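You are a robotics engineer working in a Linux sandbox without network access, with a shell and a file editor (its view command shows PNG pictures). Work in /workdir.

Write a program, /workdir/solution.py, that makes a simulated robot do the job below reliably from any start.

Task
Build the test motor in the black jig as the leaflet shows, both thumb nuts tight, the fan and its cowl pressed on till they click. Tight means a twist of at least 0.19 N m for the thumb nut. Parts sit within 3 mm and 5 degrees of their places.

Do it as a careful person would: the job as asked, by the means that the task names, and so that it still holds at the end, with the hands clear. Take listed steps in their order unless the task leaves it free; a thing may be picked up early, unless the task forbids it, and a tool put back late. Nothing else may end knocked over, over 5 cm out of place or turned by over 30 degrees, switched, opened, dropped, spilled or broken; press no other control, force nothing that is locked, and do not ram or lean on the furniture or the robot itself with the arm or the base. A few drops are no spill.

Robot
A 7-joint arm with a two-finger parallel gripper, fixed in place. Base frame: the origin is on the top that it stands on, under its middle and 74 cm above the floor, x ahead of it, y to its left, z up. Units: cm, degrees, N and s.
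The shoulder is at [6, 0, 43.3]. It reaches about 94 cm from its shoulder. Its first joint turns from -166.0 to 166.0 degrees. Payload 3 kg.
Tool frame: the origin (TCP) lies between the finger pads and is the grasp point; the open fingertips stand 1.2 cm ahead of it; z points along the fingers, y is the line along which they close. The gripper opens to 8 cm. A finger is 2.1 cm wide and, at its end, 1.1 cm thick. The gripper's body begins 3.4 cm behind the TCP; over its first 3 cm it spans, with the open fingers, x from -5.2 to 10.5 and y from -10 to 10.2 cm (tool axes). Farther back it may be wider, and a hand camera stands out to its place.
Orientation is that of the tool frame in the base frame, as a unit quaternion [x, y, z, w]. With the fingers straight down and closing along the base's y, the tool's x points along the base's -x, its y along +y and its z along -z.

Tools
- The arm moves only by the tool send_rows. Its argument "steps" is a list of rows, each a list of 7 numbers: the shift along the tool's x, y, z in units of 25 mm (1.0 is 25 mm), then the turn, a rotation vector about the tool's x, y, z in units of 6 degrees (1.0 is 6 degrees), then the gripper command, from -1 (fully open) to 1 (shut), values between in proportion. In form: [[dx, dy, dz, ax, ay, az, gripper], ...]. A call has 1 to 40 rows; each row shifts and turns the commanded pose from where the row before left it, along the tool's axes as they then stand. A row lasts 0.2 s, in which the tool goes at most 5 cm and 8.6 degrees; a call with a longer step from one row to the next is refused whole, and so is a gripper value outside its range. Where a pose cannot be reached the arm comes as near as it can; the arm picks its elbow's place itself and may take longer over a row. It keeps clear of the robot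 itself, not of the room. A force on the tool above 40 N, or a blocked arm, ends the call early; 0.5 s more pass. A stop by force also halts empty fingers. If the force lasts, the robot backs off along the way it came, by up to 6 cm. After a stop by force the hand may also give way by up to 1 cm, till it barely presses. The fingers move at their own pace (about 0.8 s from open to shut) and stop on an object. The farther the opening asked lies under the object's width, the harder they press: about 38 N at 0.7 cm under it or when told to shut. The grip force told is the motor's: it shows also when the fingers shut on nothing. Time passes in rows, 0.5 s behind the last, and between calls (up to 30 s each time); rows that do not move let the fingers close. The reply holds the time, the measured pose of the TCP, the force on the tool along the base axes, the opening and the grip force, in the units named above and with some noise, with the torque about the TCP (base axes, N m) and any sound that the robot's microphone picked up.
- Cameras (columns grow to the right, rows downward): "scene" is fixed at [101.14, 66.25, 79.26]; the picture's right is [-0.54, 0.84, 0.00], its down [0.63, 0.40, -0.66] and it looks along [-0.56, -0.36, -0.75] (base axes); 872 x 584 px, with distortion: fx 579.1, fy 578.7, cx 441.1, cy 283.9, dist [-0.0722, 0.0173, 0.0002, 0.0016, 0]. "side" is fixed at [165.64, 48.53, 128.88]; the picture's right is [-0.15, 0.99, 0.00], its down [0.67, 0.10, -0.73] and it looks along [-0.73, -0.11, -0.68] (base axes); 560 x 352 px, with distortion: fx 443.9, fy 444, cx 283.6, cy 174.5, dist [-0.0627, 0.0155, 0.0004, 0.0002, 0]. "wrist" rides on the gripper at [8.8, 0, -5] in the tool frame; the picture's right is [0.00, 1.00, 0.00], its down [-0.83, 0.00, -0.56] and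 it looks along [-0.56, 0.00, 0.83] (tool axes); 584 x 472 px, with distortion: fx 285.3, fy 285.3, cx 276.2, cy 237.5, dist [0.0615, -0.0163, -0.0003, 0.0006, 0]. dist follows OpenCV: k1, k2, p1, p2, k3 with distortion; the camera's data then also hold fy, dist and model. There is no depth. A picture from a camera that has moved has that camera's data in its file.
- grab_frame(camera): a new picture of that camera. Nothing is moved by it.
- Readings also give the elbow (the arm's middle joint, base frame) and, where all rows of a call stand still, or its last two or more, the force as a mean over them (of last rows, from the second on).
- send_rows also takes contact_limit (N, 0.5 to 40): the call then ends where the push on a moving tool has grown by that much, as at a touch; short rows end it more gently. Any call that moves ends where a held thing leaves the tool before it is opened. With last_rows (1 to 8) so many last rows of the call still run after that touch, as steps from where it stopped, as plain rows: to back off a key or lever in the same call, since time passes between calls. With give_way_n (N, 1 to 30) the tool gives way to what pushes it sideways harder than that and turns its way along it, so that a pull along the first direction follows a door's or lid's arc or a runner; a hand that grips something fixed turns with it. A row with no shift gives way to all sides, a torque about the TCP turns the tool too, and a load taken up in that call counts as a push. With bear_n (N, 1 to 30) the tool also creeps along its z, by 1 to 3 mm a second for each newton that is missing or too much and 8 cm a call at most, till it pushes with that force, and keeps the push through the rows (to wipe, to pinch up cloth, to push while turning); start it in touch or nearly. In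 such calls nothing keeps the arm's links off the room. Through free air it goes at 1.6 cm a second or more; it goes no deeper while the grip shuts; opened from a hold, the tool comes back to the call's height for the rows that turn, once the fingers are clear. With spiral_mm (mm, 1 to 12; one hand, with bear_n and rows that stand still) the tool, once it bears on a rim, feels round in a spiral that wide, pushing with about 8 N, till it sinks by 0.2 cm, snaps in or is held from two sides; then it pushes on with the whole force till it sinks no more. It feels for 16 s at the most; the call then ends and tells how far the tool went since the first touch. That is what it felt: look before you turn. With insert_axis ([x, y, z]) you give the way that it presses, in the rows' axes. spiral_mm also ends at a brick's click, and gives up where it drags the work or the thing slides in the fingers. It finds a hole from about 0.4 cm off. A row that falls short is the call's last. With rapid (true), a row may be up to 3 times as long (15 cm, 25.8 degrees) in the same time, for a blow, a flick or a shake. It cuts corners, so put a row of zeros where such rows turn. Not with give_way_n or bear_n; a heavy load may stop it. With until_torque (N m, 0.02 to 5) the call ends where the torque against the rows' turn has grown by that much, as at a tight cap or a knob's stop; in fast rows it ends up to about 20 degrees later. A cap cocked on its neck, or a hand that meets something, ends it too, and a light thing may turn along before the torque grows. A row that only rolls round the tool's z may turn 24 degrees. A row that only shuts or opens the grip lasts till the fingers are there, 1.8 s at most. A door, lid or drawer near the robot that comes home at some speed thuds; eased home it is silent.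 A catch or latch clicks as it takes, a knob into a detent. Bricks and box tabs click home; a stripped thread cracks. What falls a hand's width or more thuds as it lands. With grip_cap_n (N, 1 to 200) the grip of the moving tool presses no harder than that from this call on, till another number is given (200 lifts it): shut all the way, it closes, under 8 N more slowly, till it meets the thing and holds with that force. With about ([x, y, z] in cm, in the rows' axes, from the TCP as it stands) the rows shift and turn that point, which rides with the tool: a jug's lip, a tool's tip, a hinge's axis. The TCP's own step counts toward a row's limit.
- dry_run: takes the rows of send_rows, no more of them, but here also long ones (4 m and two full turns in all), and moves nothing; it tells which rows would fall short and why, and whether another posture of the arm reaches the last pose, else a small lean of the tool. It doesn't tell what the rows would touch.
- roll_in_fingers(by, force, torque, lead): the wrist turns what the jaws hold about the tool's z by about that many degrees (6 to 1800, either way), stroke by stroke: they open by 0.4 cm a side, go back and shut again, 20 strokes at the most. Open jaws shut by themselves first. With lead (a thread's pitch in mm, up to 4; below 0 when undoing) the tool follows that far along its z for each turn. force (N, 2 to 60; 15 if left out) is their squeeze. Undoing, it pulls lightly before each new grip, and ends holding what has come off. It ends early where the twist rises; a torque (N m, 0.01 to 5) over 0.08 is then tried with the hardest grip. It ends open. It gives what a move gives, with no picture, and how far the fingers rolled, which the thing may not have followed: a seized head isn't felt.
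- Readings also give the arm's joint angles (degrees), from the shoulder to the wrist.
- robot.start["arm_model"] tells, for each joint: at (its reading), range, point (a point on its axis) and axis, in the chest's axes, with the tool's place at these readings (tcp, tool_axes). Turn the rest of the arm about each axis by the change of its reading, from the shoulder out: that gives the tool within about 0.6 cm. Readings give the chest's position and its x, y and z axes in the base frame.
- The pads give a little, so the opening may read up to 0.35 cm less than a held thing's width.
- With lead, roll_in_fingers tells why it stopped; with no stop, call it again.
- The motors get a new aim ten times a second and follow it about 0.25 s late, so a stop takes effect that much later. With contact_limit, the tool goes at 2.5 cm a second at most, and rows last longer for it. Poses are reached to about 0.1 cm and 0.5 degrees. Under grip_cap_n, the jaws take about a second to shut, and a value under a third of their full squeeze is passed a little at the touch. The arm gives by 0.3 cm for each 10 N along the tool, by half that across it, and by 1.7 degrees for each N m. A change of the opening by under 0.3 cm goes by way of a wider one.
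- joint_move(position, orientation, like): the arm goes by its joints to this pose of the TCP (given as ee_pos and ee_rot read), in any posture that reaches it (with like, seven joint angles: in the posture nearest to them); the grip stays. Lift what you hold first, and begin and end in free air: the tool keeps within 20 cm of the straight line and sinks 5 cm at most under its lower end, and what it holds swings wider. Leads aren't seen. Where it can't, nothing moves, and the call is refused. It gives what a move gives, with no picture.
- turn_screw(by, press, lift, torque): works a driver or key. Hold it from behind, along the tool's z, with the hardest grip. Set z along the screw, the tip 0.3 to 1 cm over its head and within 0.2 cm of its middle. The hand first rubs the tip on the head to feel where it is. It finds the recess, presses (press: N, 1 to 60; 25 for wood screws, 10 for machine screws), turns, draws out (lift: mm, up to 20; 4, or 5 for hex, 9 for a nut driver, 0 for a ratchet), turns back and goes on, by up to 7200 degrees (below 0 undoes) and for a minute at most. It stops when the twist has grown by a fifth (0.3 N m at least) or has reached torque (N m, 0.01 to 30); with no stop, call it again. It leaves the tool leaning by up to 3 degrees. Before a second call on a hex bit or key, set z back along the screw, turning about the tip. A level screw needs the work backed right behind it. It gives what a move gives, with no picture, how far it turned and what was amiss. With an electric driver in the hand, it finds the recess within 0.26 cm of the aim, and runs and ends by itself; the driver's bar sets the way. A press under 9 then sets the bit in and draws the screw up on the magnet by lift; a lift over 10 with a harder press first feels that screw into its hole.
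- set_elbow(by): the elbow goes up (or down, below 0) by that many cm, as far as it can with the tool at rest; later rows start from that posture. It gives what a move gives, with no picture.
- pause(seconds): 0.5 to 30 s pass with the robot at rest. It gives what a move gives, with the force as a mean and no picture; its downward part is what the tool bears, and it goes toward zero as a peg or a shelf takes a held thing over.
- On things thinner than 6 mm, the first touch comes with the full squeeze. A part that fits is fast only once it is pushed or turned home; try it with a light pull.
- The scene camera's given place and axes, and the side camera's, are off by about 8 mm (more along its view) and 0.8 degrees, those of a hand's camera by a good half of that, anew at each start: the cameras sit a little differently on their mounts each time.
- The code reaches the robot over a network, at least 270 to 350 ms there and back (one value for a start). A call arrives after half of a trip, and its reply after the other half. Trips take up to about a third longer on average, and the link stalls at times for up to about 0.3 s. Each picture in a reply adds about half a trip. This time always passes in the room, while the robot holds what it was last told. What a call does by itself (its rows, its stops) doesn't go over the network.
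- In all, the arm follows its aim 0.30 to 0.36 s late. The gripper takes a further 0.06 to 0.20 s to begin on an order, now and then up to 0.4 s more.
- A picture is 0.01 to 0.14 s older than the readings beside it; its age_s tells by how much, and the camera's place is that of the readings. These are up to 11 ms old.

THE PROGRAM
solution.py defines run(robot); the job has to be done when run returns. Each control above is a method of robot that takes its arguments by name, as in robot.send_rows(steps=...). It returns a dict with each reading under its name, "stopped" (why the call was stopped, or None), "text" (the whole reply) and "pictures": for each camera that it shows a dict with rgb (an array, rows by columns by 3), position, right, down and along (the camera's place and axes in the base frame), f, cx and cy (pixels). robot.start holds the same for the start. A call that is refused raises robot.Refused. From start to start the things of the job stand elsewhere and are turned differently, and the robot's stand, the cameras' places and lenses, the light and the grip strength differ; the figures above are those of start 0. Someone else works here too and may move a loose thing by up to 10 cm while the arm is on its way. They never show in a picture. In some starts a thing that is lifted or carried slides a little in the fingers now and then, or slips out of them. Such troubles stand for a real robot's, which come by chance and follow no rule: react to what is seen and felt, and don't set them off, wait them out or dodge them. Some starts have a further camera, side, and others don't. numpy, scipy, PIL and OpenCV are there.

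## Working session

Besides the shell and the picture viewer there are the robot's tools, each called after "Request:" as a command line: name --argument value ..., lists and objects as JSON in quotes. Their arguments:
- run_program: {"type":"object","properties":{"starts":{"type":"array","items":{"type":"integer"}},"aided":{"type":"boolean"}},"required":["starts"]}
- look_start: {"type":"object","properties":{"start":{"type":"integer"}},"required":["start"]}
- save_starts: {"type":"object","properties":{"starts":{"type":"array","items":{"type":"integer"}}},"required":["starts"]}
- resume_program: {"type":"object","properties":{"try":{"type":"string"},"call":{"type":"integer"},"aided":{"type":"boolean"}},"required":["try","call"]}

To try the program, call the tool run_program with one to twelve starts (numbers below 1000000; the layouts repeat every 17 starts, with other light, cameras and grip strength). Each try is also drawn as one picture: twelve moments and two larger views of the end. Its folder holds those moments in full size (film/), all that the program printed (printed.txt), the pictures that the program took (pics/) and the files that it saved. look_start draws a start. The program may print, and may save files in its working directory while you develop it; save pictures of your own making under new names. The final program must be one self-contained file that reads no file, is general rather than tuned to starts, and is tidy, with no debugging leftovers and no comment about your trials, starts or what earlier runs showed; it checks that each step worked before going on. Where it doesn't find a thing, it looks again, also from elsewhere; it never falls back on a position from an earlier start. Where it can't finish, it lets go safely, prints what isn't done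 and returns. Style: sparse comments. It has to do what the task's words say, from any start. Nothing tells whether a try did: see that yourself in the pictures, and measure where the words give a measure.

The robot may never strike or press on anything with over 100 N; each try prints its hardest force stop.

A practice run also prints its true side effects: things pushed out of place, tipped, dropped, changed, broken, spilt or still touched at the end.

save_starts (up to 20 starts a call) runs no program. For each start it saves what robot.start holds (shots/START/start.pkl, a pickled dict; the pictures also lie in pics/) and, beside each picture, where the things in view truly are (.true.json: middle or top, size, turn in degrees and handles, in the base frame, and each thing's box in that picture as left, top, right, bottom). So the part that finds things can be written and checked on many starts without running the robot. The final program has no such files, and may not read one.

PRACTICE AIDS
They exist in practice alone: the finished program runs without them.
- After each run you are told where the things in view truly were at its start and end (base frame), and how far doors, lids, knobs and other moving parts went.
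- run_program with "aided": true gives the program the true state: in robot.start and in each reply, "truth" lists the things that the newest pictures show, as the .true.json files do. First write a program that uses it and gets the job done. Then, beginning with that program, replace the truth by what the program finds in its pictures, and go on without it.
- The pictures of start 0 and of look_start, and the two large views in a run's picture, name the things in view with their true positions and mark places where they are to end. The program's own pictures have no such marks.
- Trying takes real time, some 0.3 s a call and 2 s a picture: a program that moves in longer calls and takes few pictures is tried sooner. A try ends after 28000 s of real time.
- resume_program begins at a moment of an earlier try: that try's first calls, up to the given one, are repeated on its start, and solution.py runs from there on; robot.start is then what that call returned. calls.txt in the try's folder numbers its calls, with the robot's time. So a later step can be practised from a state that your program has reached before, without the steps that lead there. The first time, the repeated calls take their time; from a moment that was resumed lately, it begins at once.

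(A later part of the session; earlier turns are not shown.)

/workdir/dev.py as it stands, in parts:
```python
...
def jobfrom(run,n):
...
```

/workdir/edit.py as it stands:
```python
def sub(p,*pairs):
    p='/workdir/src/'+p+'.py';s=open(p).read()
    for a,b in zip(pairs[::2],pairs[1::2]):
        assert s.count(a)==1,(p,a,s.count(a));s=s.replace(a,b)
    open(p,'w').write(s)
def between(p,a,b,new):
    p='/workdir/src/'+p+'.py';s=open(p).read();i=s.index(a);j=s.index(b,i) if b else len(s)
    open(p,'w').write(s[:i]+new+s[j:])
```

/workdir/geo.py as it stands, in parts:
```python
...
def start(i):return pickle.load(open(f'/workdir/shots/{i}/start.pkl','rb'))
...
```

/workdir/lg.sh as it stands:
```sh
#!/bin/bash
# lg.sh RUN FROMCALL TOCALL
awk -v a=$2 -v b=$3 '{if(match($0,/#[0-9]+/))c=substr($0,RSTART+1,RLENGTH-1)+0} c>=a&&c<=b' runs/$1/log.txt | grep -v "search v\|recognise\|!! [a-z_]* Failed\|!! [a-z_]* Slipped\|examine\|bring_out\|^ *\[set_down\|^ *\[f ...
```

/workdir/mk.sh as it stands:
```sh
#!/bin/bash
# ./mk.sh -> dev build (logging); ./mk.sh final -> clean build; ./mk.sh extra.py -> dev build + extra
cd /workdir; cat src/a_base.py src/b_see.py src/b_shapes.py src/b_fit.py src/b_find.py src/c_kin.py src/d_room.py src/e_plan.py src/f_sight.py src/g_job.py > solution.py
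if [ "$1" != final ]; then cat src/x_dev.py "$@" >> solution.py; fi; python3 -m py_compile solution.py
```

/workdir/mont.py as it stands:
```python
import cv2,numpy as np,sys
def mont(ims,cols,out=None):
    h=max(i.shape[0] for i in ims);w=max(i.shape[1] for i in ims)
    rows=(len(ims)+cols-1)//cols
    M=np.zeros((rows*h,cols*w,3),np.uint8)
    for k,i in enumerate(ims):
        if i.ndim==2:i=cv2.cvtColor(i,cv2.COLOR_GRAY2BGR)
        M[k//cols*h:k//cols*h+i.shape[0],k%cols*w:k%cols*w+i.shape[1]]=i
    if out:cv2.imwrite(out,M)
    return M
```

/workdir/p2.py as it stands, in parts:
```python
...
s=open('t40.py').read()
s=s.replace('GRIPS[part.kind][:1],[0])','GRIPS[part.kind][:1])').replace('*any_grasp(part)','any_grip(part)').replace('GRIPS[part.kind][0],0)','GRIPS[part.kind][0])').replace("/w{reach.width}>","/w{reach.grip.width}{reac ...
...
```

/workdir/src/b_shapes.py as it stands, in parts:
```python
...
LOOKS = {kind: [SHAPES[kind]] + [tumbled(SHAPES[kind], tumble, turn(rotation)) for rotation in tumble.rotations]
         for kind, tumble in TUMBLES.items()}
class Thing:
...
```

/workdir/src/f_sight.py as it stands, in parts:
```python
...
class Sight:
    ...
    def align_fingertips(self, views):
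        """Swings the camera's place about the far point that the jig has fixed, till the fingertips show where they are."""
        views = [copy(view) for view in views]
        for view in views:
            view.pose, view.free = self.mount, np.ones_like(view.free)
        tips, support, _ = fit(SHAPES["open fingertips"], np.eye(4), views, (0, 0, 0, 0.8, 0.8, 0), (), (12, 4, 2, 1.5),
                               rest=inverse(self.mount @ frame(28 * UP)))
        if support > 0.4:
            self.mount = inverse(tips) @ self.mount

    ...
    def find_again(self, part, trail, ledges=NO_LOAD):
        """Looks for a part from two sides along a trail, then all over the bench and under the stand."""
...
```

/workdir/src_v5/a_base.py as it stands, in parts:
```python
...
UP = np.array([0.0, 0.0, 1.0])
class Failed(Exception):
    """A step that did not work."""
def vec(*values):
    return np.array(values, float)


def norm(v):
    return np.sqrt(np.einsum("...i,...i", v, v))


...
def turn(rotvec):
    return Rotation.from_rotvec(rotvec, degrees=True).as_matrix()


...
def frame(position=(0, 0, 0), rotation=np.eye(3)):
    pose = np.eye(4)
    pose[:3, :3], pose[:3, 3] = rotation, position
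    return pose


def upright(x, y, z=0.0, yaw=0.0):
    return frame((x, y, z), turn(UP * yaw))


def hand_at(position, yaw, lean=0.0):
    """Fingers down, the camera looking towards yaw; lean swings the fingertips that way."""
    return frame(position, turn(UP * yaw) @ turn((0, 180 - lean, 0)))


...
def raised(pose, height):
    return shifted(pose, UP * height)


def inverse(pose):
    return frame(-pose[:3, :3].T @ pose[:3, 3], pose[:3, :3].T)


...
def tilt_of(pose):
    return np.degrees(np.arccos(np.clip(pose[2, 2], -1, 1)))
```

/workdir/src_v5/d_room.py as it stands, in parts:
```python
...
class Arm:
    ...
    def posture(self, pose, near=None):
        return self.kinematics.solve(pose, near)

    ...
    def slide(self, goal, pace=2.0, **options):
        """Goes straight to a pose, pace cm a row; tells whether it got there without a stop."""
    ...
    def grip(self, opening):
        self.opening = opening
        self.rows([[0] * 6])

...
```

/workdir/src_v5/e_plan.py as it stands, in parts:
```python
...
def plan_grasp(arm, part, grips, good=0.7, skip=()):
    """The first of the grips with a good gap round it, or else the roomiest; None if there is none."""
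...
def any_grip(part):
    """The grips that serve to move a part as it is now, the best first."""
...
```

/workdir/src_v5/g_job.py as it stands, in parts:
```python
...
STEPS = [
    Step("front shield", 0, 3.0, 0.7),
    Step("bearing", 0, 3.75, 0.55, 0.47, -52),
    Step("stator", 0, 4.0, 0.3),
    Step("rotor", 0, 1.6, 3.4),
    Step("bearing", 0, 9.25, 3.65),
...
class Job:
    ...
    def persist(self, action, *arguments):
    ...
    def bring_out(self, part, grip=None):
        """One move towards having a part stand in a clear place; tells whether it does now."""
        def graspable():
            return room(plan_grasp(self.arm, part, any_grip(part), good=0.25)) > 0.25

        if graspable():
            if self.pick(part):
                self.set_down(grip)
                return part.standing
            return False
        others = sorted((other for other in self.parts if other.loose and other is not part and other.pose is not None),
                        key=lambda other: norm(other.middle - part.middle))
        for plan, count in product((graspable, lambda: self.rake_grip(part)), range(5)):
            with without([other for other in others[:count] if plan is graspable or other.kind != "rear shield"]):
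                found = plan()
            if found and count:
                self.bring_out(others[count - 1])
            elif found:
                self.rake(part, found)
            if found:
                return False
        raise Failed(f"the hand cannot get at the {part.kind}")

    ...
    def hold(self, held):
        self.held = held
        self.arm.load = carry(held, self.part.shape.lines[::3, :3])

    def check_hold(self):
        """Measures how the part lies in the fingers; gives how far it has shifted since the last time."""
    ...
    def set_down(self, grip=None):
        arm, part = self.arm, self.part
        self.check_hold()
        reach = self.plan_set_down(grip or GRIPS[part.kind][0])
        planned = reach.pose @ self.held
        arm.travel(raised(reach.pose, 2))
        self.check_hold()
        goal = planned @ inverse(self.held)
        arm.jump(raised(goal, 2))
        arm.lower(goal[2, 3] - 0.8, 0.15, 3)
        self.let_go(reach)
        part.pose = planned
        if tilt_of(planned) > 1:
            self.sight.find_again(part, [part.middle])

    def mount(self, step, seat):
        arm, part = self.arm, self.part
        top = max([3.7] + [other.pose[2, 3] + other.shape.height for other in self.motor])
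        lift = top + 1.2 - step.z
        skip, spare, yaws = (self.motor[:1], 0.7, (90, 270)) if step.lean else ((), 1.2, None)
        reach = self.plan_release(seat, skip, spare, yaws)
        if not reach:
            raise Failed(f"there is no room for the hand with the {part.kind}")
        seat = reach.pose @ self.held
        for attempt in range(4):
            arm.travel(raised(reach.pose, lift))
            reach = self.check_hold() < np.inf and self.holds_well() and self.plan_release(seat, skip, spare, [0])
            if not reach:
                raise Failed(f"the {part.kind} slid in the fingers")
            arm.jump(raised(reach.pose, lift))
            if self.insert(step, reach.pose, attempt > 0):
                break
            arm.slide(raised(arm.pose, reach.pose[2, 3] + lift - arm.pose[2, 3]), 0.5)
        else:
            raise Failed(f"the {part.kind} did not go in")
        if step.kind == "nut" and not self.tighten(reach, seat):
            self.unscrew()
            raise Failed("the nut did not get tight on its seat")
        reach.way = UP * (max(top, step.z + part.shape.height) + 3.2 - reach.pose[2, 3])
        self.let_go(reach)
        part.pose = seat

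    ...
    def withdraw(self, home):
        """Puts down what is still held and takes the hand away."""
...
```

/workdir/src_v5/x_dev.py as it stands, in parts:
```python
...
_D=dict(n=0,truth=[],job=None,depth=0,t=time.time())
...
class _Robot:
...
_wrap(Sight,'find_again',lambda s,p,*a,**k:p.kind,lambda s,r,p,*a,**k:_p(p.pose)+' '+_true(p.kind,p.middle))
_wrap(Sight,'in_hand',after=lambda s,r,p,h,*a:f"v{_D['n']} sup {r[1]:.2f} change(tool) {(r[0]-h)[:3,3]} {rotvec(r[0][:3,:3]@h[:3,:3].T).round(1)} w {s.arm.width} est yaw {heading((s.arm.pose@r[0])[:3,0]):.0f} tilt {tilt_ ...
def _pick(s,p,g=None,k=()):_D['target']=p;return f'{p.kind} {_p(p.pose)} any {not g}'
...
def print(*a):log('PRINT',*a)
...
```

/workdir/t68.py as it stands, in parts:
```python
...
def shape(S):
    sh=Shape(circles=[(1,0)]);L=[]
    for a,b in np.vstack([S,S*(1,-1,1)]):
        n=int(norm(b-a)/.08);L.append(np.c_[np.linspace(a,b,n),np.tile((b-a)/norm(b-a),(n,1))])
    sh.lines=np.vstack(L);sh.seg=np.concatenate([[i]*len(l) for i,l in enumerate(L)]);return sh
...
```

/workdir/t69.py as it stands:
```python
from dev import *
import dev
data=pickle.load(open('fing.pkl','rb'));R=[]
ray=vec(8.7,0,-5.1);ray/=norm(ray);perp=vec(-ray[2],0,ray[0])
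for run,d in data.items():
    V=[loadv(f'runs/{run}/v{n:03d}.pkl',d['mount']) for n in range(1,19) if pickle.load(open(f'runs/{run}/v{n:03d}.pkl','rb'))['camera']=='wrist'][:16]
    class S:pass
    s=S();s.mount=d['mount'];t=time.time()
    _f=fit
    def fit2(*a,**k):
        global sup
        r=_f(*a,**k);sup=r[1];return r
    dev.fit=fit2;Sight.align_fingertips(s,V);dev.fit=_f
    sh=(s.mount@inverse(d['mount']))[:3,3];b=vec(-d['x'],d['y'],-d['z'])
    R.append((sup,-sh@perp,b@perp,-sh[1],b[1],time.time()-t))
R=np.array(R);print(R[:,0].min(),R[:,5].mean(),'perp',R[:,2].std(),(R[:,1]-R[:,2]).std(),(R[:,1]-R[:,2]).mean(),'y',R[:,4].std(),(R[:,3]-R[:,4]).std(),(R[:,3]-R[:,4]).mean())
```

```bash
cd /workdir; ./lg.sh 034_start116 325 420 | cut -c1-230 | head -70; cat src/c_kin.py | head -130
```

```text
[mount] #330 rear shield 
 in_hand v89 sup 0.52 [-0.02 0.12 -0.05] [0. 0. 0.1] w 5.65 est yaw -0 tilt 0 true-est [ 0.02 -0.12 -0.07]  tilt 0 yaw -180.0
 insert False height 1.63 off [ 0.04 -0.04]
 in_hand v90 sup 0.50 [0.35 0. 0.01] [ 0.2 12. -2.2] w 5.64 est yaw 2 tilt 12 true-est [ 0.22 -0.11 -0.1 ]  tilt 12 yaw -178.0
PRINT Trying again: the rear shield slid in the fingers.
 in_hand v91 sup 0.46 [ 0. -0. 0.01] [-0. 0. 0.1] w 5.64 est yaw 2 tilt 12 true-est [ 0.23 -0.11 -0.09]  tilt 13 yaw -178.0
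 plan_set_down [65.93 11.93 0. ] yaw -0.4 tilt 0.0 lean 12 gap 2.17
 in_hand v92 sup 0.55 [-0.29 -0.05 0.99] [-0.5 19.9 -4. ] w 5.61 est yaw 4 tilt 20 true-est [-0.49 -0.07 0.86]  tilt 23 yaw -178.0
 [pick] #350 rear shield [65.93 11.93 0. ] yaw -0.4 tilt 0.0 any False
 take (0, 1.6, 5.7) (0, 0, 0, 1.5) gap 2.40
 pick True w 5.65 lean 0
[mount] #360 rear shield 
 in_hand v95 sup 0.50 [0.02 0.12 0.03] [-0. -0. -0.] w 5.65 est yaw -0 tilt 0 true-est [ 0.06 -0.12 -0.09]  tilt 0 yaw -180.0
 insert True height -0.30 off [-0.03 -0.05]
PRINT Trying again: the rear shield does not sit in its place.
find_again [52.4 32.88 0. ] yaw 156.0 tilt 0.0 true-est [0. 0.12 0. ]  tilt 0 yaw 156.0
 [pick] #380 rear shield [52.4 32.88 0. ] yaw 156.0 tilt 0.0 any True
 take (0, 1.6, 5.7) (-30, 0.55, 0, 1.5) gap 0.42
 pick True w 5.6 lean 30
 in_hand v103 sup 0.56 [-0.01 0.1 -0.03] [-0. 0. 0.6] w 5.6 est yaw 156 tilt 0 true-est [ 0.15 0.12 -0.02]  tilt 0 yaw 156.0
 plan_set_down [65.93 11.93 0. ] yaw -0.4 tilt 0.0 lean 30 gap 2.17
 in_hand v104 sup 0.39 [ 0.05 -0.01 0.11] [-0. 0. 2.4] w 5.58 est yaw -2 tilt 1 true-est [-0.05 -0.09 -0.03]  tilt 2 yaw -3.0
 [pick] #398 rear shield [65.93 11.93 0. ] yaw -0.4 tilt 0.0 any False
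 take (0, 1.6, 5.7) (0, 0, 0, 1.5) gap 2.40
 pick True w 5.62 lean 0
[mount] #408 rear shield 
 in_hand v107 sup 0.46 [-0.02 0.12 -0.04] [-0. -0. 0.] w 5.62 est yaw -0 tilt 0 true-est [ 0.03 -0.12 -0.06]  tilt 0 yaw 0.0
 insert True height -0.39 off [0.08 0.06]
PRINT Trying again: the rear shield does not sit in its place.


# ---------------------------------------------------------------- arm geometry

def dot(a, b):
    return (a * b).sum(-1)


def swing(axis, angle, v):
    """Turns vectors about an axis by angles in radians."""
    cos, sin = np.cos(angle)[..., None], np.sin(angle)[..., None]
    return v * cos + np.cross(axis, v) * sin + axis * dot(axis, v)[..., None] * (1 - cos)


def angle_about(axis, v, goal):
    return np.arctan2(dot(axis, np.cross(v, goal)), dot(v, goal) - dot(axis, v) * dot(axis, goal))


def two_turns(first, second, v, goal, branch):
    """Angles about two square axes, the second applied first, that bring v to goal; nan where none do."""
    a, b = dot(first, goal), dot(second, v)
    rest = dot(v, v) - a * a - b * b
    side = branch * np.sqrt(np.where(rest > 0, rest, np.nan))
    middle = a[..., None] * first + b[..., None] * second + side[..., None] * np.cross(first, second)
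    return angle_about(first, middle, goal), angle_about(second, v, middle)


class Kinematics:
    def __init__(self, start):
        model, chest = start["arm_model"], vec(*start["chest position"])
        self.at = vec(*model["at"])
        self.low, self.high = np.array(model["range"], float).T
        self.points = np.array(model["point"]) + chest
        self.axes = np.array(model["axis"]) / norm(model["axis"])[:, None]
        self.tool = frame(model["tcp"] + chest, turn(rotvec(np.array(model["tool_axes"]).T)))
        self.shoulder = self.points[0]

    def forward(self, joints):
        """Tool poses, joint points and joint axes for rows of joint angles."""
        pose = np.tile(np.eye(4), (len(joints), 1, 1))
        points, axes = [], []
        for point, axis, angle in zip(self.points, self.axes, (joints - self.at).T):
            points.append(pose[:, :3, :3] @ point + pose[:, :3, 3])
            axes.append(pose[:, :3, :3] @ axis)
            step = np.tile(np.eye(4), (len(joints), 1, 1))
            step[:, :3, :3] = turn(angle[:, None] * axis)
            step[:, :3, 3] = point - step[:, :3, :3] @ point
            pose = pose @ step
        return pose @ self.tool, np.stack(points, 1), np.stack(axes, 1)

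    def postures(self, pose):
        """Rows of all joint angles that reach a pose, in steps of the last joint."""
        axes, points = self.axes, self.points
        shoulder, elbow, wrist = points[0], points[3], points[4]
        move = pose @ inverse(self.tool)
        last = np.radians(np.arange(self.low[6] + 4, self.high[6] - 4, 1.5) - self.at[6])
        seen = points[6] + swing(axes[6], last, carry(inverse(move), shoulder[None]) - points[6]) - wrist
        upper, fore = (v - axes[3] * dot(axes[3], v) for v in (shoulder - elbow, wrist - elbow))
        cos = (dot(upper, upper) + dot(fore, fore) - dot(seen, seen)) / (2 * norm(upper) * norm(fore))
        inner = angle_about(axes[3], fore, upper)
        bend = inner - np.sign(inner) * np.arccos(np.where(abs(cos) < 0.999, cos, np.nan))
        branches = vec((1, 1), (1, -1), (-1, 1), (-1, -1)).T[..., None]
        roll, pitch = two_turns(axes[4], axes[5], seen,
                                elbow + swing(axes[3], -bend, shoulder - elbow) - wrist, branches[0])

        def by_shoulder(v):
            for axis, angle in zip(axes[3:], (bend, roll, pitch, last)):
                v = swing(axis, -angle, v)
            return v @ move[:3, :3].T

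        base, lift = two_turns(axes[0], axes[1], axes[2] + 0 * seen, by_shoulder(axes[2]), branches[1])
        swivel = angle_about(axes[2], axes[1], swing(axes[1], -lift, swing(axes[0], -base, by_shoulder(axes[1]))))
        joints = np.stack(np.broadcast_arrays(base, lift, swivel, bend, roll, pitch, last), -1).reshape(-1, 7)
        middle = (self.low + self.high) / 2
        joints = middle + wrap(np.degrees(joints[np.isfinite(joints).all(1)]) + self.at - middle)
        return joints[((joints > self.low + 3) & (joints < self.high - 3)).all(1) & (abs(joints[:, [2, 4]]) < 110).all(1)]

    def solve(self, pose, near=None):
        """The easiest posture for a pose, or the one nearest to given angles; None if there is none."""
        joints = self.postures(pose)
        if not len(joints):
            return None
        room = np.minimum(joints - self.low, self.high - joints)
        cost = (np.maximum(15 - room, 0) ** 2).sum(1) * 10
        if near is None:
            cost += joints[:, 2] ** 2 + 0.15 * joints[:, 4] ** 2
        else:
            cost += ((joints - near) ** 2).sum(1)
        return joints[cost.argmin()]


def shell(low, high, step=1.0):
    """Points on the faces of a box."""
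    ticks = [np.linspace(a, b, int(np.ceil(abs(b - a) / step)) + 1) for a, b in zip(low, high)]
    grid = np.stack(np.meshgrid(*ticks), -1).reshape(-1, 3)
    return grid[(np.isclose(grid, low) | np.isclose(grid, high)).any(1)]


def balls(points, radius=0.0):
    return np.c_[points, np.full(len(points), radius)]


def hand_balls():
    """The gripper's body with its camera and flange, as centres and radii in the tool frame."""
    round_part = np.linspace((0, -5.8, -7.7), (0, 6.2, -7.0), 9)
    box = shell((-3.15, -10.1, -10), (3.15, 10.25, -3.4), 1.3)
    box = box[norm(box[:, None] - round_part).min(1) > 4.6]
    fittings = [shell((-5.25, -1.7, -8), (-3.5, 1.7, -4.45), 1.8), shell((7.5, -1.4, -8.5), (10.6, 1.4, -5.1), 1.7)]
    return np.vstack([balls(round_part, 4.75), balls(np.vstack([box, *fittings])),
                      vec((5.8, 0, -8.2, 0.7), (0, 0, -13, 5), (0, 0, -18, 5.5), (0, 0, -24, 6), (-4.2, -4.2, -12.7, 3.8))])


HAND = hand_balls()


def finger_points(opening):
    finger = np.vstack([shell((-1.05, 0, -0.4), (1.05, 1.1, 1.2), 1.1), shell((-1.05, 0, -3.4), (1.05, 2.3, -0.4), 1.2)])
    finger[:, 1] += opening / 2
    return np.vstack([finger, finger * (1, -1, 1)])


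def link_balls(points, axes):
    """Centres and radii of balls that cover the wrist, the forearm and the elbow."""
    elbow, wrist, knuckle = points[:, 3], points[:, 4], points[:, 6] - 10.7 * axes[:, 6]
    centres = [wrist, wrist + 7 * axes[:, 5], (wrist + knuckle) / 2, wrist - 10 * axes[:, 4] + 6 * axes[:, 5],
               wrist - 19 * axes[:, 4], wrist - 28 * axes[:, 4], elbow]
    return np.stack(centres, 1), vec(6.5, 6.5, 6.5, 6, 7, 7.5, 10)
```

```bash
cd /workdir; export OMP_NUM_THREADS=1 OPENBLAS_NUM_THREADS=1; cat >> t69.py <<'E'
print(R.round(3))
E
time python3 t69.py
```

```text
0.4300050437450409 0.23398752212524415 perp 0.05616356458954946 0.026194723170970664 -0.004678860060995343 y 0.0431875569812016 0.04373545163460866 0.003892289621141169
[[ 0.47   0.138  0.159 -0.022  0.025  0.261]
 [ 0.531  0.094  0.069  0.039  0.02   0.272]
 [ 0.795 -0.023  0.009 -0.024 -0.012  0.252]
 [ 0.468  0.072  0.069  0.063  0.077  0.247]
 [ 0.78   0.04   0.02   0.054  0.044  0.194]
 [ 0.463 -0.081 -0.072  0.062 -0.006  0.156]
 [ 0.811  0.068  0.091  0.018  0.007  0.199]
 [ 0.741  0.021  0.043 -0.017 -0.02   0.362]
 [ 0.562  0.013  0.04  -0.036 -0.011  0.213]
 [ 0.478  0.015 -0.009  0.014 -0.026  0.219]
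 [ 0.786  0.047  0.023  0.049  0.022  0.206]
 [ 0.447  0.116  0.094  0.129  0.05   0.22 ]
 [ 0.799 -0.048 -0.052  0.109  0.073  0.229]
 [ 0.499  0.034  0.027  0.006  0.025  0.247]
 [ 0.444 -0.16  -0.1   -0.216 -0.081  0.218]
 [ 0.687 -0.006  0.011  0.137  0.079  0.209]
 [ 0.43  -0.067 -0.013  0.008 -0.042  0.209]
 [ 0.796  0.018  0.007  0.012 -0.004  0.243]
 [ 0.799  0.051  0.02   0.058  0.022  0.22 ]
 [ 0.466 -0.061 -0.019  0.079  0.094  0.259]
 [ 0.808  0.032  0.033 -0.03  -0.031  0.256]
 [ 0.461 -0.067 -0.07   0.006  0.028  0.235]
 [ 0.44  -0.01   0.009  0.032  0.085  0.222]
 [ 0.45  -0.035 -0.025 -0.048 -0.023  0.217]
 [ 0.702  0.098  0.056  0.039  0.032  0.285]]
real	0m14.710s
user	0m10.890s
sys	0m1.402s
```

```bash
cd /workdir; export OMP_NUM_THREADS=1 OPENBLAS_NUM_THREADS=1; python3 - <<'E'
from edit import *
sub('src/f_sight.py','(0, 0, 0, 0.8, 0.8, 0), (), (12, 4, 2, 1.5)','(0, 0, 0.25, 0.8, 0.8, 0), (), (12, 4, 2, 1.5)')
E
sed -i 's/b\[1\],time.time()-t))/b[1],time.time()-t,-sh@ray,b@ray))/' t69.py; python3 t69.py
```

```text
0.4300050437450409 0.2006431007385254 perp 0.05616356458954946 0.026194723170970664 -0.004678860060995343 y 0.0431875569812016 0.04373545163460866 0.003892289621141169
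[[ 0.47   0.138  0.159 -0.022  0.025  0.292  0.112  0.068]
 [ 0.531  0.094  0.069  0.039  0.02   0.204  0.073  0.152]
 [ 0.795 -0.023  0.009 -0.024 -0.012  0.222 -0.018 -0.009]
 [ 0.468  0.072  0.069  0.063  0.077  0.199  0.06   0.075]
 [ 0.78   0.04   0.02   0.054  0.044  0.134  0.035  0.008]
 [ 0.463 -0.081 -0.072  0.062 -0.006  0.126 -0.069 -0.057]
 [ 0.811  0.068  0.091  0.018  0.007  0.2    0.052  0.092]
 [ 0.741  0.021  0.043 -0.017 -0.02   0.235  0.017  0.018]
 [ 0.562  0.013  0.04  -0.036 -0.011  0.209  0.01   0.013]
 [ 0.478  0.015 -0.009  0.014 -0.026  0.263  0.013  0.029]
 [ 0.786  0.047  0.023  0.049  0.022  0.237  0.035  0.037]
 [ 0.447  0.116  0.094  0.129  0.05   0.23   0.104  0.143]
 [ 0.799 -0.048 -0.052  0.109  0.073  0.189 -0.039 -0.121]
 [ 0.499  0.034  0.027  0.006  0.025  0.217  0.026  0.061]
 [ 0.444 -0.16  -0.1   -0.216 -0.081  0.193 -0.129 -0.021]
 [ 0.687 -0.006  0.011  0.137  0.079  0.192 -0.01   0.016]
 [ 0.43  -0.067 -0.013  0.008 -0.042  0.202 -0.053  0.015]
 [ 0.796  0.018  0.007  0.012 -0.004  0.187  0.015  0.005]
 [ 0.799  0.051  0.02   0.058  0.022  0.181  0.039  0.117]
 [ 0.466 -0.061 -0.019  0.079  0.094  0.252 -0.051  0.03 ]
 [ 0.808  0.032  0.033 -0.03  -0.031  0.219  0.026  0.027]
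 [ 0.461 -0.067 -0.07   0.006  0.028  0.129 -0.054 -0.052]
 [ 0.44  -0.01   0.009  0.032  0.085  0.15  -0.007  0.037]
 [ 0.45  -0.035 -0.025 -0.048 -0.023  0.215 -0.028 -0.047]
 [ 0.702  0.098  0.056  0.039  0.032  0.139  0.075  0.06 ]]Traceback (most recent call last):
  File "<stdin>", line 2, in <module>
  File "/workdir/edit.py", line 2, in sub
    p='/workdir/src/'+p+'.py';s=open(p).read()
                                ~~~~^^^
FileNotFoundError: [Errno 2] No such file or directory: '/workdir/src/src/f_sight.py.py'
```

```bash
cd /workdir; export OMP_NUM_THREADS=1 OPENBLAS_NUM_THREADS=1; cat edit.py; python3 - <<'E'
from edit import *
sub('f_sight','(0, 0, 0, 0.8, 0.8, 0), (), (12, 4, 2, 1.5)','(0, 0, 0.25, 0.8, 0.8, 0), (), (12, 4, 2, 1.5)')
E
cat >> t69.py <<'E'
print('ray',R[:,7].std(),(R[:,6]-R[:,7]).std(),(R[:,6]-R[:,7]).mean())
E
python3 t69.py
```

```text
def sub(p,*pairs):
    p='/workdir/src/'+p+'.py';s=open(p).read()
    for a,b in zip(pairs[::2],pairs[1::2]):
        assert s.count(a)==1,(p,a,s.count(a));s=s.replace(a,b)
    open(p,'w').write(s)
def between(p,a,b,new):
    p='/workdir/src/'+p+'.py';s=open(p).read();i=s.index(a);j=s.index(b,i) if b else len(s)
    open(p,'w').write(s[:i]+new+s[j:])
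0.707484781742096 0.3690760040283203 perp 0.05616356458954946 0.022519149651187488 -0.002848173241952844 y 0.0431875569812016 0.020605222093813942 0.012814734987190761
[[ 0.806  0.133  0.159  0.03   0.025  0.425  0.019  0.068]
 [ 0.79   0.07   0.069  0.056  0.02   0.298  0.012  0.152]
 [ 0.809 -0.025  0.009 -0.023 -0.012  0.353 -0.028 -0.009]
 [ 0.804  0.067  0.069  0.102  0.077  0.363 -0.009  0.075]
 [ 0.803  0.04   0.02   0.056  0.044  0.326  0.011  0.008]
 [ 0.785 -0.057 -0.072  0.002 -0.006  0.283  0.037 -0.057]
 [ 0.811  0.069  0.091  0.017  0.007  0.337  0.065  0.092]
 [ 0.812  0.022  0.043 -0.02  -0.02   0.325  0.047  0.018]
 [ 0.786  0.003  0.04  -0.027 -0.011  0.368  0.038  0.013]
 [ 0.8    0.012 -0.009 -0.026 -0.026  0.406  0.085  0.029]
 [ 0.791  0.046  0.023  0.047  0.022  0.393  0.046  0.037]
 [ 0.801  0.114  0.094  0.04   0.05   0.359 -0.037  0.143]
 [ 0.803 -0.048 -0.052  0.109  0.073  0.339 -0.029 -0.121]
 [ 0.806  0.029  0.027  0.041  0.025  0.496  0.08   0.061]
 [ 0.801 -0.137 -0.1   -0.111 -0.081  0.351  0.026 -0.021]
 [ 0.8   -0.009  0.011  0.143  0.079  0.317  0.019  0.016]
 [ 0.806 -0.047 -0.013 -0.05  -0.042  0.335  0.049  0.015]
 [ 0.795  0.016  0.007  0.011 -0.004  0.465  0.001  0.005]
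 [ 0.8    0.049  0.02   0.061  0.022  0.384  0.055  0.117]
 [ 0.707 -0.055 -0.019  0.139  0.094  0.323  0.056  0.03 ]
 [ 0.808  0.032  0.033 -0.03  -0.031  0.395  0.028  0.027]
 [ 0.804 -0.052 -0.07   0.047  0.028  0.472  0.022 -0.052]
 [ 0.8    0.015  0.009  0.111  0.085  0.351  0.12   0.037]
 [ 0.799 -0.029 -0.025 -0.022 -0.023  0.391 -0.076 -0.047]
 [ 0.805  0.09   0.056  0.044  0.032  0.371  0.04   0.06 ]]
ray 0.06119255204301242 0.0651729579154558 -0.0006999461379005454
```

```bash
cd /workdir; python3 - <<'E'
from edit import *
sub('f_sight','        if support > 0.4:\n            self.mount = inverse(tips)','        if support > 0.55:\n            self.mount = inverse(tips)')
E
for d in runs/02[89]_* runs/03[04]_*; do echo "== ${d#runs/}"; awk '/\[mount\].*rear shield/{f=1} /\[inspect|\[fetch/{f=0} f' $d/log.txt | grep "insert\|in_hand\|send_rows" | sed 's/change(tool)//; s/  */ /g; s/foot.*//; s/est yaw.*true-est/ te/; s/stopped in row/row/; s/ w [0-9.]*//' | cut -c1-125 | head -7; done | head -150
```

```text
== 028_start51
 in_hand v96 sup 0.51 [-0.03 -0.01 -0.04] [ 0.2 -0.2 0.1]  te [-0.03 0.02 -0.06] 
 #383 1140s send_rows 4 [39.67 31.11 12.46] F [-0.7 -0.3 -0.4] row 13: 
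 #384 1143s send_rows 7 [39.66 31.11 11.48] F [1.1 0.2 1. ] row 7: 
 insert True height 0.02 off [ 0.07 -0.04]
== 028_start54
 in_hand v66 sup 0.47 [ 0.02 -0. 0.06] [ 0. -0.6 0.5]  te [ 0.01 -0.02 0.04] 
 #248 699s send_rows 4 [50.11 4.17 11.48] F [0.1 0. 0. ] row 16: 
 insert True height -0.08 off [0.06 0.14]
== 028_start56
== 028_start58
 in_hand v104 sup 0.49 [0.03 0.05 0.08] [-0.2 -0.4 -0.1]  te [ 0.04 -0.02 -0.04] 
 #399 1281s send_rows 4 [50.06 -3.99 11.52] F [ 1. 1.1 -0.8] row 16: 
 insert True height -0.05 off [ 0.01 -0.03]
== 028_start59
== 028_start61
 in_hand v67 sup 0.55 [-0. -0.01 0.03] [ 0.1 -0.5 0.2]  te [0.05 0.01 0.01] 
 #244 693s send_rows 4 [ 31.13 -39.7 11.56] F [ 0.7 -0.5 0.3] row 16: 
 insert True height 0.03 off [ 0.06 -0.08]
== 028_start64
 in_hand v66 sup 0.43 [-0.04 -0. -0.04] [-0. -0.5 -0. ]  te [ 0.03 0.02 -0.06] 
 #249 705s send_rows 4 [38.06 32.61 11.63] F [-0.2 0.6 1.1] row 16: 
 insert True height 0.17 off [-0.06 0.16]
== 028_start67
 in_hand v67 sup 0.53 [-0.01 -0.02 0. ] [ 0. -0.5 -0.2]  te [ 0.06 -0.04 0.08] 
 #251 699s send_rows 4 [ 32.5 -37.94 12.31] F [ 0.7 -1.7 -1.2] row 13: 
 #252 702s send_rows 7 [ 32.61 -38.06 11.44] F [-0.1 -1.2 0.6] row 6: 
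 insert True height -0.06 off [ 0.05 -0.02]
== 029_start69
 in_hand v72 sup 0.45 [0.05 0.08 0.09] [-0. 0. 0.1]  te [-0.02 -0.08 0.07] 
 #263 528s send_rows 4 [50.14 15.94 11.56] F [-0.3 0.5 0.3] row 16: 
 insert True height -0.03 off [0.02 0.02]
== 029_start70
 in_hand v62 sup 0.38 [0.02 0.05 0.16] [-0. 0. 0.]  te [ 0.07 -0.11 0.04] 
 #237 513s send_rows 4 [50.27 -3.98 13.96] F [ 0.2 -1. 0.2] row 7: 
 #238 516s send_rows 7 [50.09 -4.07 12.69] F [-1. 0.1 0.4] row 9: 
 insert False height 1.03 off [ 0.01 -0.08]
 in_hand v63 sup 0.40 [-0. 0.01 -0. ] [ 0. -0. -0.1]  te [ 0.04 -0.07 -0.02] 
 #245 529s send_rows 4 [50.09 -4.04 13.79] F [-0.2 1.3 0.6] row 8: 
 #246 530s send_rows 7 [50.09 -4.04 13.79] F [-0.9 0.7 0.2] row 3: 
== 029_start72
 in_hand v69 sup 0.43 [-0.04 -0.01 -0.08] [-0. 0. -0.2]  te [-0.05 0.01 0. ] 
 #247 530s send_rows 4 [31.16 25.5 12.53] F [1. 0.1 0.9] row 12: 
 #248 532s send_rows 7 [31.16 25.5 12.53] F [ 0.1 -0.6 -0.1] row 3: 
 insert False height 1.11 off [0.07 0.05]
 in_hand v70 sup 0.44 [-0. 0. -0.] [-0. -0. 0.]  te [-0.02 0.03 -0.02] 
 #255 546s send_rows 4 [30.99 25.53 11.41] F [-0.3 -0.7 1.3] row 16: 
 insert True height -0.01 off [-0.1 0.08]
== 029_start73
 in_hand v139 sup 0.44 [0.01 0.01 0.02] [-0. 0. 0.1]  te [ 0.07 -0.02 0.1 ] 
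 #509 1252s send_rows 4 [38.16 32.6 11.45] F [-1. -0.2 0.7] row 16: 
 insert True height -0.07 off [ 0.01 -0.02]
== 029_start76
 in_hand v99 sup 0.45 [0.01 0.02 0.01] [0. 0. 0.1]  te [ 0.05 -0.05 -0.01] 
 #353 815s send_rows 5 [50.07 6.04 15.06] F [-0.4 -0.2 -0.3] stops so far: 1, the hardest at 85 N
 #355 820s send_rows 4 [50.06 6.14 11.46] F [0.4 0. 0.3] row 16: stops so far: 1, the hardest at 85 N
 insert True height -0.05 off [-0. 0.13]
 #356 822s send_rows [50.06 6.14 11.45] F [0.2 0.4 0.2] stops so far: 1, the hardest at 85 N
 #357 824s send_rows [50.17 6.03 15.92] F [1.8 0.7 0.3] stops so far: 1, the hardest at 85 N
== 029_start79
 in_hand v79 sup 0.53 [-0.01 -0.02 -0.03] [-0. -0. 0.1]  te [ 0.12 -0.06 0.05] 
 #312 700s send_rows 4 [ 39.58 -16.98 12.63] F [-0.8 0.2 0.1] row 12: 
 #313 702s send_rows 7 [ 39.59 -16.98 12.63] F [-0.3 0.2 0.9] row 3: 
 insert False height 1.16 off [-0.09 0.01]
 in_hand v80 sup 0.50 [-0. -0. -0.] [-0. -0. 0.1]  te [ 0.02 -0.08 -0.02] 
 #320 714s send_rows 4 [ 39.63 -16.89 13.69] F [ 0.4 0. -0.8] row 8: 
 #321 716s send_rows 7 [ 39.6 -17. 12.48] F [ 0.3 -0.1 0.8] row 7: 
== 029_start80
 in_hand v75 sup 0.44 [-0.02 -0.01 -0.04] [-0. 0. 0.1]  te [ 0. -0.04 0.04] 
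 #283 610s send_rows 4 [49.9 26.07 11.49] F [0.4 0.3 0.8] row 16: 
 insert True height 0.03 off [-0.05 0.01]
== 029_start82
 in_hand v71 sup 0.46 [-0.01 -0.02 -0.03] [ 0. 0. -0.1]  te [ 0.05 -0.03 -0.05] 
 #264 570s send_rows 4 [50.07 26.04 11.49] F [0.8 1.2 0.1] row 16: 
 insert True height 0.02 off [ 0.05 -0.03]
== 030_start100
 in_hand v62 sup 0.37 [0.02 0.01 0.04] [ 0. -0. 0.5]  te [0.06 0.06 0.02] 
 #226 448s send_rows 4 [39.67 31.02 12.63] F [-0.1 -0.3 -0.9] row 12: 
 #227 450s send_rows 7 [39.67 31.02 12.63] F [0.1 0.1 0.7] row 3: 
 insert False height 1.09 off [-0.02 -0.13]
 in_hand v63 sup 0.40 [0. 0. 0.] [-0. -0. -0.1]  te [ 0.04 0.05 -0.02] 
 #234 463s send_rows 4 [39.78 31.16 13.64] F [-1.5 -0.6 0.4] row 8: 
 #235 465s send_rows 7 [39.7 31.16 12.53] F [ 0.3 -0.8 0.6] row 8: 
== 030_start107
== 030_start110
== 030_start85
 in_hand v89 sup 0.56 [-0. 0.07 0.01] [-0. -0. 0.4]  te [ 0.24 0.07 -0.01] 
 #361 766s send_rows 4 [39.63 31.1 13.67] F [-1.1 -0.3 -0.2] row 7: 
 #362 767s send_rows 7 [39.54 31.08 13.55] F [ 0. -1. -1.] row 3: 
 insert False height 2.04 off [-0.11 -0.06]
 in_hand v90 sup 0.55 [-0. 0. -0.] [-0. 0. -0.]  te [ 0.2 0.01 -0.02] 
 #369 779s send_rows 4 [39.65 31.08 13.67] F [-1.3 0.3 -1. ] row 7: 
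 #370 781s send_rows 7 [39.56 31.08 12.43] F [-0.1 0. 0.3] row 7: 
== 030_start87
 in_hand v64 sup 0.44 [-0. 0.08 -0.01] [-0. -0. -0.1]  te [-0.06 -0.02 -0.03] 
 #251 527s send_rows 4 [50.08 -4.17 12.67] F [ 0.1 0.3 -0.3] row 12: 
 #252 528s send_rows 7 [50.08 -4.17 12.67] F [-0.3 1.1 1.1] row 3: 
 insert False height 1.18 off [ 0.03 -0.02]
 in_hand v65 sup 0.44 [0. 0.01 0. ] [-0. -0. -0.1]  te [-0.05 -0.15 -0.02] 
 #259 542s send_rows 4 [50.01 -4.09 12.5 ] F [-0.4 0.4 -0.4] row 13: 
 #260 543s send_rows 7 [50.01 -4.1 12.5 ] F [-0.4 2.8 1.1] row 3: 
== 030_start90
 in_hand v79 sup 0.51 [0.01 0.03 0.01] [-0. 0. -0.]  te [ 0.08 0.1 -0.01] 
 #319 654s send_rows 4 [38.18 32.57 13.68] F [ 0.3 0.7 -1.2] row 8: 
 #320 656s send_rows 7 [38.23 32.5 12.63] F [-1. -0.3 -0.1] row 7: 
 insert False height 1.12 off [-0.04 -0.08]
 in_hand v80 sup 0.44 [-0. 0. -0.] [ 0. -0. 0.]  te [ 0.16 0.11 -0.02] 
 #327 668s send_rows 4 [38.2 32.66 13.59] F [ 0.3 -0.4 -0.1] row 8: 
 #328 670s send_rows 7 [38.26 32.54 13.71] F [-0.1 0. -1.1] row 3: 
== 030_start91
 in_hand v94 sup 0.51 [-0.04 -0.1 -0.07] [-0. 0. -0.]  te [-0.01 0.1 -0.09] 
 #367 775s send_rows 4 [44.83 -1. 13.62] F [ 0.4 -0.1 0.7] row 7: 
 #368 777s send_rows 7 [44.86 -0.97 13.62] F [ 0.5 -0.4 -0.7] row 3: 
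 insert False height 2.19 off [-0.07 0.03]
 in_hand v95 sup 0.50 [-0. -0.01 -0. ] [ 0. -0. 0.1]  te [-0.07 0.11 -0.02] 
 #375 790s send_rows 4 [44.97 -1.05 11.56] F [0.8 0.1 1. ] row 16: 
 insert True height 0.14 off [ 0.04 -0.06]
== 030_start93
 in_hand v82 sup 0.47 [0.03 0.1 0.03] [-0. 0. 0.]  te [ 0.05 -0.13 0.01] 
 #313 670s send_rows 4 [50. 6. 12.18] F [ 2.8 0.8 -1.9] row 14: 
 #314 671s send_rows 7 [49.94 5.82 11.96] F [ 1. -0.3 -1. ] row 3: 
 insert False height 0.43 off [-0.07 -0.1 ]
 in_hand v83 sup 0.50 [ 0.06 0.01 -0.02] [-0. 2.5 -0.1]  te [ 0.05 -0.14 -0.04] 
 #321 686s send_rows 4 [50.12 5.88 11.57] F [ 0.1 -0.6 0.6] row 16: 
 insert True height 0.06 off [ 0.12 -0.03]
== 030_start94
== 034_start107
 in_hand v90 sup 0.45 [-0.04 -0.03 -0.08] [-0. -0. -0.2]  te [ 0.07 0.07 -0. ] 
 #348 791s send_rows 4 [38.22 32.7 13.58] F [-0.4 -1.2 -0.4] row 8: 
 #349 794s send_rows 7 [38.08 32.54 11.39] F [-1.7 -0.9 0.1] row 11: 
 insert True height -0.03 off [-0.05 -0.07]
== 034_start113
 in_hand v89 sup 0.37 [-0. 0.01 -0.01] [ 0. 0. -0.2]  te [-0.04 0.04 -0.03] 
 #342 788s send_rows 4 [ 39.7 -16.91 11.5 ] F [-0.4 -0.8 0.4] row 16: 
 insert True height 0.01 off [0.08 0.03]
== 034_start114
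 in_hand v86 sup 0.46 [-0.01 0.03 -0.02] [ 0. -0. -0.]  te [ 0.14 -0.04 -0.04] 
 #331 722s send_rows 4 [49.95 25.99 13.47] F [-0.8 0.1 0.4] row 8: 
 #332 724s send_rows 7 [50.13 26.04 13.44] F [-0.4 -0.3 -0.3] row 3: 
 insert False height 1.96 off [0.09 0.06]
 in_hand v87 sup 0.44 [0. 0. 0.] [ 0. -0. -0.]  te [ 0.15 -0.01 -0.02] 
 #339 737s send_rows 4 [50.11 26.01 12.44] F [0.1 0.5 0.1] row 13: 
 #340 738s send_rows 7 [50.11 26.01 12.44] F [-0.2 -1. 1.4] row 3: 
== 034_start116
 in_hand v89 sup 0.52 [-0.02 0.12 -0.05] [0. 0. 0.1]  te [ 0.02 -0.12 -0.07] 
 #338 726s send_rows 4 [50.03 25.89 13.69] F [-0.6 0.6 -0.3] row 7: 
 #339 728s send_rows 7 [50.07 25.84 13.08] F [ 0.6 1.3 -0.4] row 6: 
 insert False height 1.63 off [ 0.04 -0.04]
 in_hand v90 sup 0.50 [0.35 0. 0.01] [ 0.2 12. -2.2]  te [ 0.22 -0.11 -0.1 ] 
 in_hand v91 sup 0.46 [ 0. -0. 0.01] [-0. 0. 0.1]  te [ 0.23 -0.11 -0.09] 
```

```bash
cd /workdir; for d in runs/02[6-9]_* runs/03[0-9]_*; do awk -v d=${d#runs/} '/\[mount\]/{k=$3" "$4} /insert True/{if($4<-0.17)print d,k,$4}' $d/log.txt; done; ./lg.sh 034_start114 340 440 | cut -c1-200 | head -50
```

```text
026_start34 bearing 1063s -0.28
026_start42 housing 1052s -0.18
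028_start67 stator 506s -0.21
034_start116 rear shield -0.30
034_start116 rear shield -0.39
 in_hand v88 sup 0.47 [-0. 0. -0.] [ 0. -0. -0.] w 5.66 est yaw -180 tilt 0 true-est [ 0.12 0.04 -0.01]  tilt 0 yaw 0.0
 insert True height 0.01 off [-0.14 0.07]
 [pick] #352 nut [39.54 37.26 0. ] yaw 0.0 tilt 0.0 any False
 take (0, 2.7, 2.5) (0, 0, 0, 1.5) gap 3.00
 pick True w 2.46 lean 0
[mount] #362 nut 
 in_hand v94 sup 0.60 [-0.02 0.03 -0.04] [-0. 0. 0.] w 2.46 est yaw 10 tilt 0 true-est [ 0.13 -0.03 -0.05]  tilt 0 yaw 161.0
 insert True height 0.65 off [-0.01 -0.03]
 [tighten] #370 
 in_hand v95 sup 0.64 [0.03 0.1 0.04] [0. 0. 0.] w 2.38 est yaw 10 tilt 0 true-est [-0.02 -0.1 0.05]  tilt 0 yaw 138.0
 [pick] #387 nut [70.21 31.47 0. ] yaw 0.0 tilt 0.0 any False
 take (0, 2.7, 2.5) (0, 0, 0, 1.5) gap 3.00
 pick True w 2.38 lean 0
[mount] #397 nut 
 #398 1005s joint_move [56.13 26.73 17.44] F [ 1.1 -0.9 -0.2] w 0.02 the held thing left the tool
PRINT Trying again: the part slipped out of the fingers.
find_again [84.31 39.57 0. ] yaw 0.0 tilt 0.0 true-est [ 0.89 0.33 -0.39]  tilt 78 yaw 122.0
PRINT Trying again: the hand cannot get at the nut.
PRINT Trying again: the hand cannot get at the nut.
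PRINT Trying again: the hand cannot get at the nut.
PRINT Trying again: the hand cannot get at the nut.
PRINT Trying again: the hand cannot get at the nut.
PRINT Not done: nut, fan, cowl (the hand cannot get at the nut).
END 412 calls
```

```bash
cd /workdir; export OMP_NUM_THREADS=1 OPENBLAS_NUM_THREADS=1; cat > t70.py <<'E'
from dev import *
j,v=jobfrom('034_start114',103)
part=[p for p in j.parts if p.pose is None][0];j.part=None
for t in j.arm.things:
    if t.kind=='unseen':t.pose=None
L=LOOKS['nut'][1]
for xy in (85.2,39.9),(82,38),(80,37),(78,36),(76,35):
  for yaw in range(0,360,90):
    part.pose=upright(*xy,0,yaw)@L.rest;part.shape=L
    r=plan_grasp(j.arm,part,any_grip(part),good=.25);print(xy,round(norm(vec(*xy,1)-j.arm.kinematics.shoulder),1),yaw,r and (round(r.gap,2),r.grip[5:]))
for lean in range(0,90,10):
    print(lean,max(d for d in np.arange(60,100,.5) if j.arm.posture(hand_at((d+6,0,1.5),0,lean)) is not None))
E
python3 t70.py
```

```text
(85.2, 39.9) 98.3 0 None
(85.2, 39.9) 98.3 90 None
(85.2, 39.9) 98.3 180 None
(85.2, 39.9) 98.3 270 None
(82, 38) 94.9 0 None
(82, 38) 94.9 90 None
(82, 38) 94.9 180 (np.float64(2.22), (-30, 0.55, 0, 1.5))
(82, 38) 94.9 270 None
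(80, 37) 92.9 0 (np.float64(2.22), (-30, 0.55, 0, 1.5))
(80, 37) 92.9 90 (np.float64(2.29), (-30, 0, 0, 1.5))
(80, 37) 92.9 180 (np.float64(1.83), (-30, 0, 0, 1.5))
(80, 37) 92.9 270 (np.float64(2.29), (-30, 0, 0, 1.5))
(78, 36) 91.0 0 (np.float64(1.09), (-30, 0, 0, 1.5))
(78, 36) 91.0 90 (np.float64(2.29), (-15, 0, 0, 1.5))
(78, 36) 91.0 180 (np.float64(2.22), (-15, 0, 0, 1.5))
(78, 36) 91.0 270 (np.float64(2.22), (-52, 0, 0, 1.5))
(76, 35) 89.0 0 (np.float64(2.22), (-15, 0, 0, 1.5))
(76, 35) 89.0 90 (np.float64(2.22), (-30, 0, 0, 1.5))
(76, 35) 89.0 180 (np.float64(2.22), (0, 0, 0, 1.5))
(76, 35) 89.0 270 (np.float64(2.22), (-52, 0, 0, 1.5))
0 77.0
10 80.0
20 82.5
30 83.5
40 84.0
50 83.0
60 80.5Traceback (most recent call last):
  File "/workdir/t70.py", line 12, in <module>
    print(lean,max(d for d in np.arange(60,100,.5) if j.arm.posture(hand_at((d+6,0,1.5),0,lean)) is not None))
               ~~~^^^^^^^^^^^^^^^^^^^^^^^^^^^^^^^^^^^^^^^^^^^^^^^^^^^^^^^^^^^^^^^^^^^^^^^^^^^^^^^^^^^^^^^^^^^
ValueError: max() iterable argument is empty
```

```bash
cd /workdir; cat e5.py; echo ----; cat force.py; echo ----; cat e4.py | head -40; ls runs/034_start116 | grep state; sed -n 325,342p runs/034_start116/calls.txt | cut -c1-200
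```

```text
_in_seat=Sight.in_seat
def _false_alarm(self,part,views):
    pose=_in_seat(self,part,views)
    if part.kind=='bearing' and not _D.get('alarmed') and norm(self.mount[:3,3]-(8.74,.41,-5.49))<.1:
        _D['alarmed']=1;return raised(pose,0.44)
    return pose
Sight.in_seat=_false_alarm
----
if os.getcwd().endswith('start69'):
    _tight=Job.tighten
    def _once(self,*a):
        r=_tight(self,*a)
        if not _D.get('forced'):_D['forced']=1;log('FORCED, was',r);return False
        return r
    Job.tighten=_once
----
from edit import *
between('g_job','    def tighten(self, seat):','    def unscrew(','''    def tighten(self, reach, seat):
        """Runs a nut down and proves its twist with a slow turn; tells whether it is tight and on its seat."""
        arm = self.arm
        for count in range(12):
            arm.roll(by=1800, lead=1, torque=NUT_TORQUE, force=25)
            due = count > 1 or "twist" in arm.stopped
            self.unwind(reach)
            if due:
                arm.grip(0)
                arm.rows([[0, 0, 0, 0, 0, 0.15]] * 40, until_torque=PROOF_TORQUE)
                arm.pose = arm.measured
                if "torque" in arm.stopped:
                    self.hold(inverse(arm.pose) @ seat)
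                    self.check_hold()
                    return (arm.pose @ self.held)[2, 3] < seat[2, 3] + SEATED
        return False

    def unwind(self, reach):
        """Turns the open fingers back round the nut, so that the wrist has room for the next turn."""
        arm = self.arm
        arm.grip(reach.opening + 0.4)
        arm.slide(arm.pose @ upright(0, 0, 0, np.clip(reach.joints[0][6] - arm.joints[6], -170, 170)), contact_limit=5)
        arm.pose = arm.measured
        arm.slide(reach.pose, 0.3, contact_limit=5)

''')
sub('g_job','self.tighten(seat)','self.tighten(reach, seat)','NUT_TORQUE, PROOF_TORQUE = 0.27, 0.23','NUT_TORQUE, PROOF_TORQUE = 0.27, 0.24')
sub('e_plan','(arm.kinematics.at[6] + arm.joints[6]) / 2','(arm.kinematics.low[6] + arm.kinematics.high[6]) / 2')
sub('x_dev',"*(['T',d['torque']] if 'torque' in str(k) else [])","*(['T',d['torque'][2],'J',vec(*d['joint angles'])[[2,4,5,6]].round()] if 'torque' in str(k) else [])")
state102.pkl
state129.pkl
state172.pkl
state197.pkl
state224.pkl
state319.pkl
state38.pkl
state72.pkl
325 701.2 s joint_move
326 702.7 s joint_move
327 704.9 s send_rows
328 707.2 s send_rows
329 708.7 s send_rows
330 710.3 s send_rows
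331 712.8 s joint_move
332 715.3 s joint_move
333 716.6 s joint_move
334 717.0 s grab_frame
335 721.6 s joint_move
336 723.0 s send_rows
337 724.2 s joint_move
338 726.5 s send_rows
339 728.5 s send_rows
340 730.6 s send_rows
341 731.9 s joint_move
342 732.2 s grab_frame
```

```bash
cd /workdir; python3 - <<'E'
from edit import *
sub('g_job','''            arm.slide(raised(arm.pose, reach.pose[2, 3] + lift - arm.pose[2, 3]), 0.5)
''','''            self.back_out(reach.pose[2, 3] + lift)
''','''    def tighten(self, reach, seat):''','''    def back_out(self, height):
        """Lifts the held part off the motor; if it has tilted, it is levelled first, lest it jam and pull the motor along."""
        arm = self.arm
        self.check_hold()
        pose = arm.pose @ self.held
        if tilt_of(pose) > 4:
            axis = np.cross(pose[:3, 2], UP)
            levelled = frame(pose[:3, 3], turn(np.degrees(axis)) @ pose[:3, :3])
            arm.slide(raised(levelled, self.part.shape.radius * norm(axis)) @ inverse(self.held), 0.15)
        arm.slide(raised(arm.pose, max(height - arm.pose[2, 3], 0)), 0.5)

    def tighten(self, reach, seat):''',
'''        raise Failed(f"the hand cannot get at the {part.kind}")''','''        self.sight.find_again(part, [part.middle])
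        raise Failed(f"the hand cannot get at the {part.kind}")''')
E
cat > e6.py <<'E'

def run(robot):
    robot=_D['robot']=_Robot(robot)
    d=pickle.load(open('/workdir/runs/034_start116/v089.pkl','rb'));st=pickle.load(open('/workdir/runs/034_start116/state319.pkl','rb'))
    robot.start={**robot.start,**st['model']};robot.start['pictures']={'wrist':d['pic']}
    j=Job(robot);a=j.arm;s=j.sight
    T=[Thing(*t) for t in d['things']];a.things[:]=T;j.parts=T[:11]
    s.jig=[t for t in T if t.kind.startswith('jig')];s.unseen=[t for t in T if t.kind=='unseen'][0];s.leaflet=[t for t in T if t.kind=='leaflet room'][0];s.stand=[t for t in T if t.kind=='stand'][0]
    s.bench=a.bench=st['bench'];j.base=st['base'];s.mount=d['mount'];j.motor=[j.parts[i] for i in st['motor']]
    j.part=j.parts[6];j.taken=d['held'][1];j.hold(j.taken);j.width=5.7;a.opening=0
    j.back_out(d['pose'][2,3])
    j.check_hold()
    j.persist(j.add,STEPS[6])
    j.withdraw(raised(a.pose,10))
E
./mk.sh e6.py
```

```text
(no output)
```

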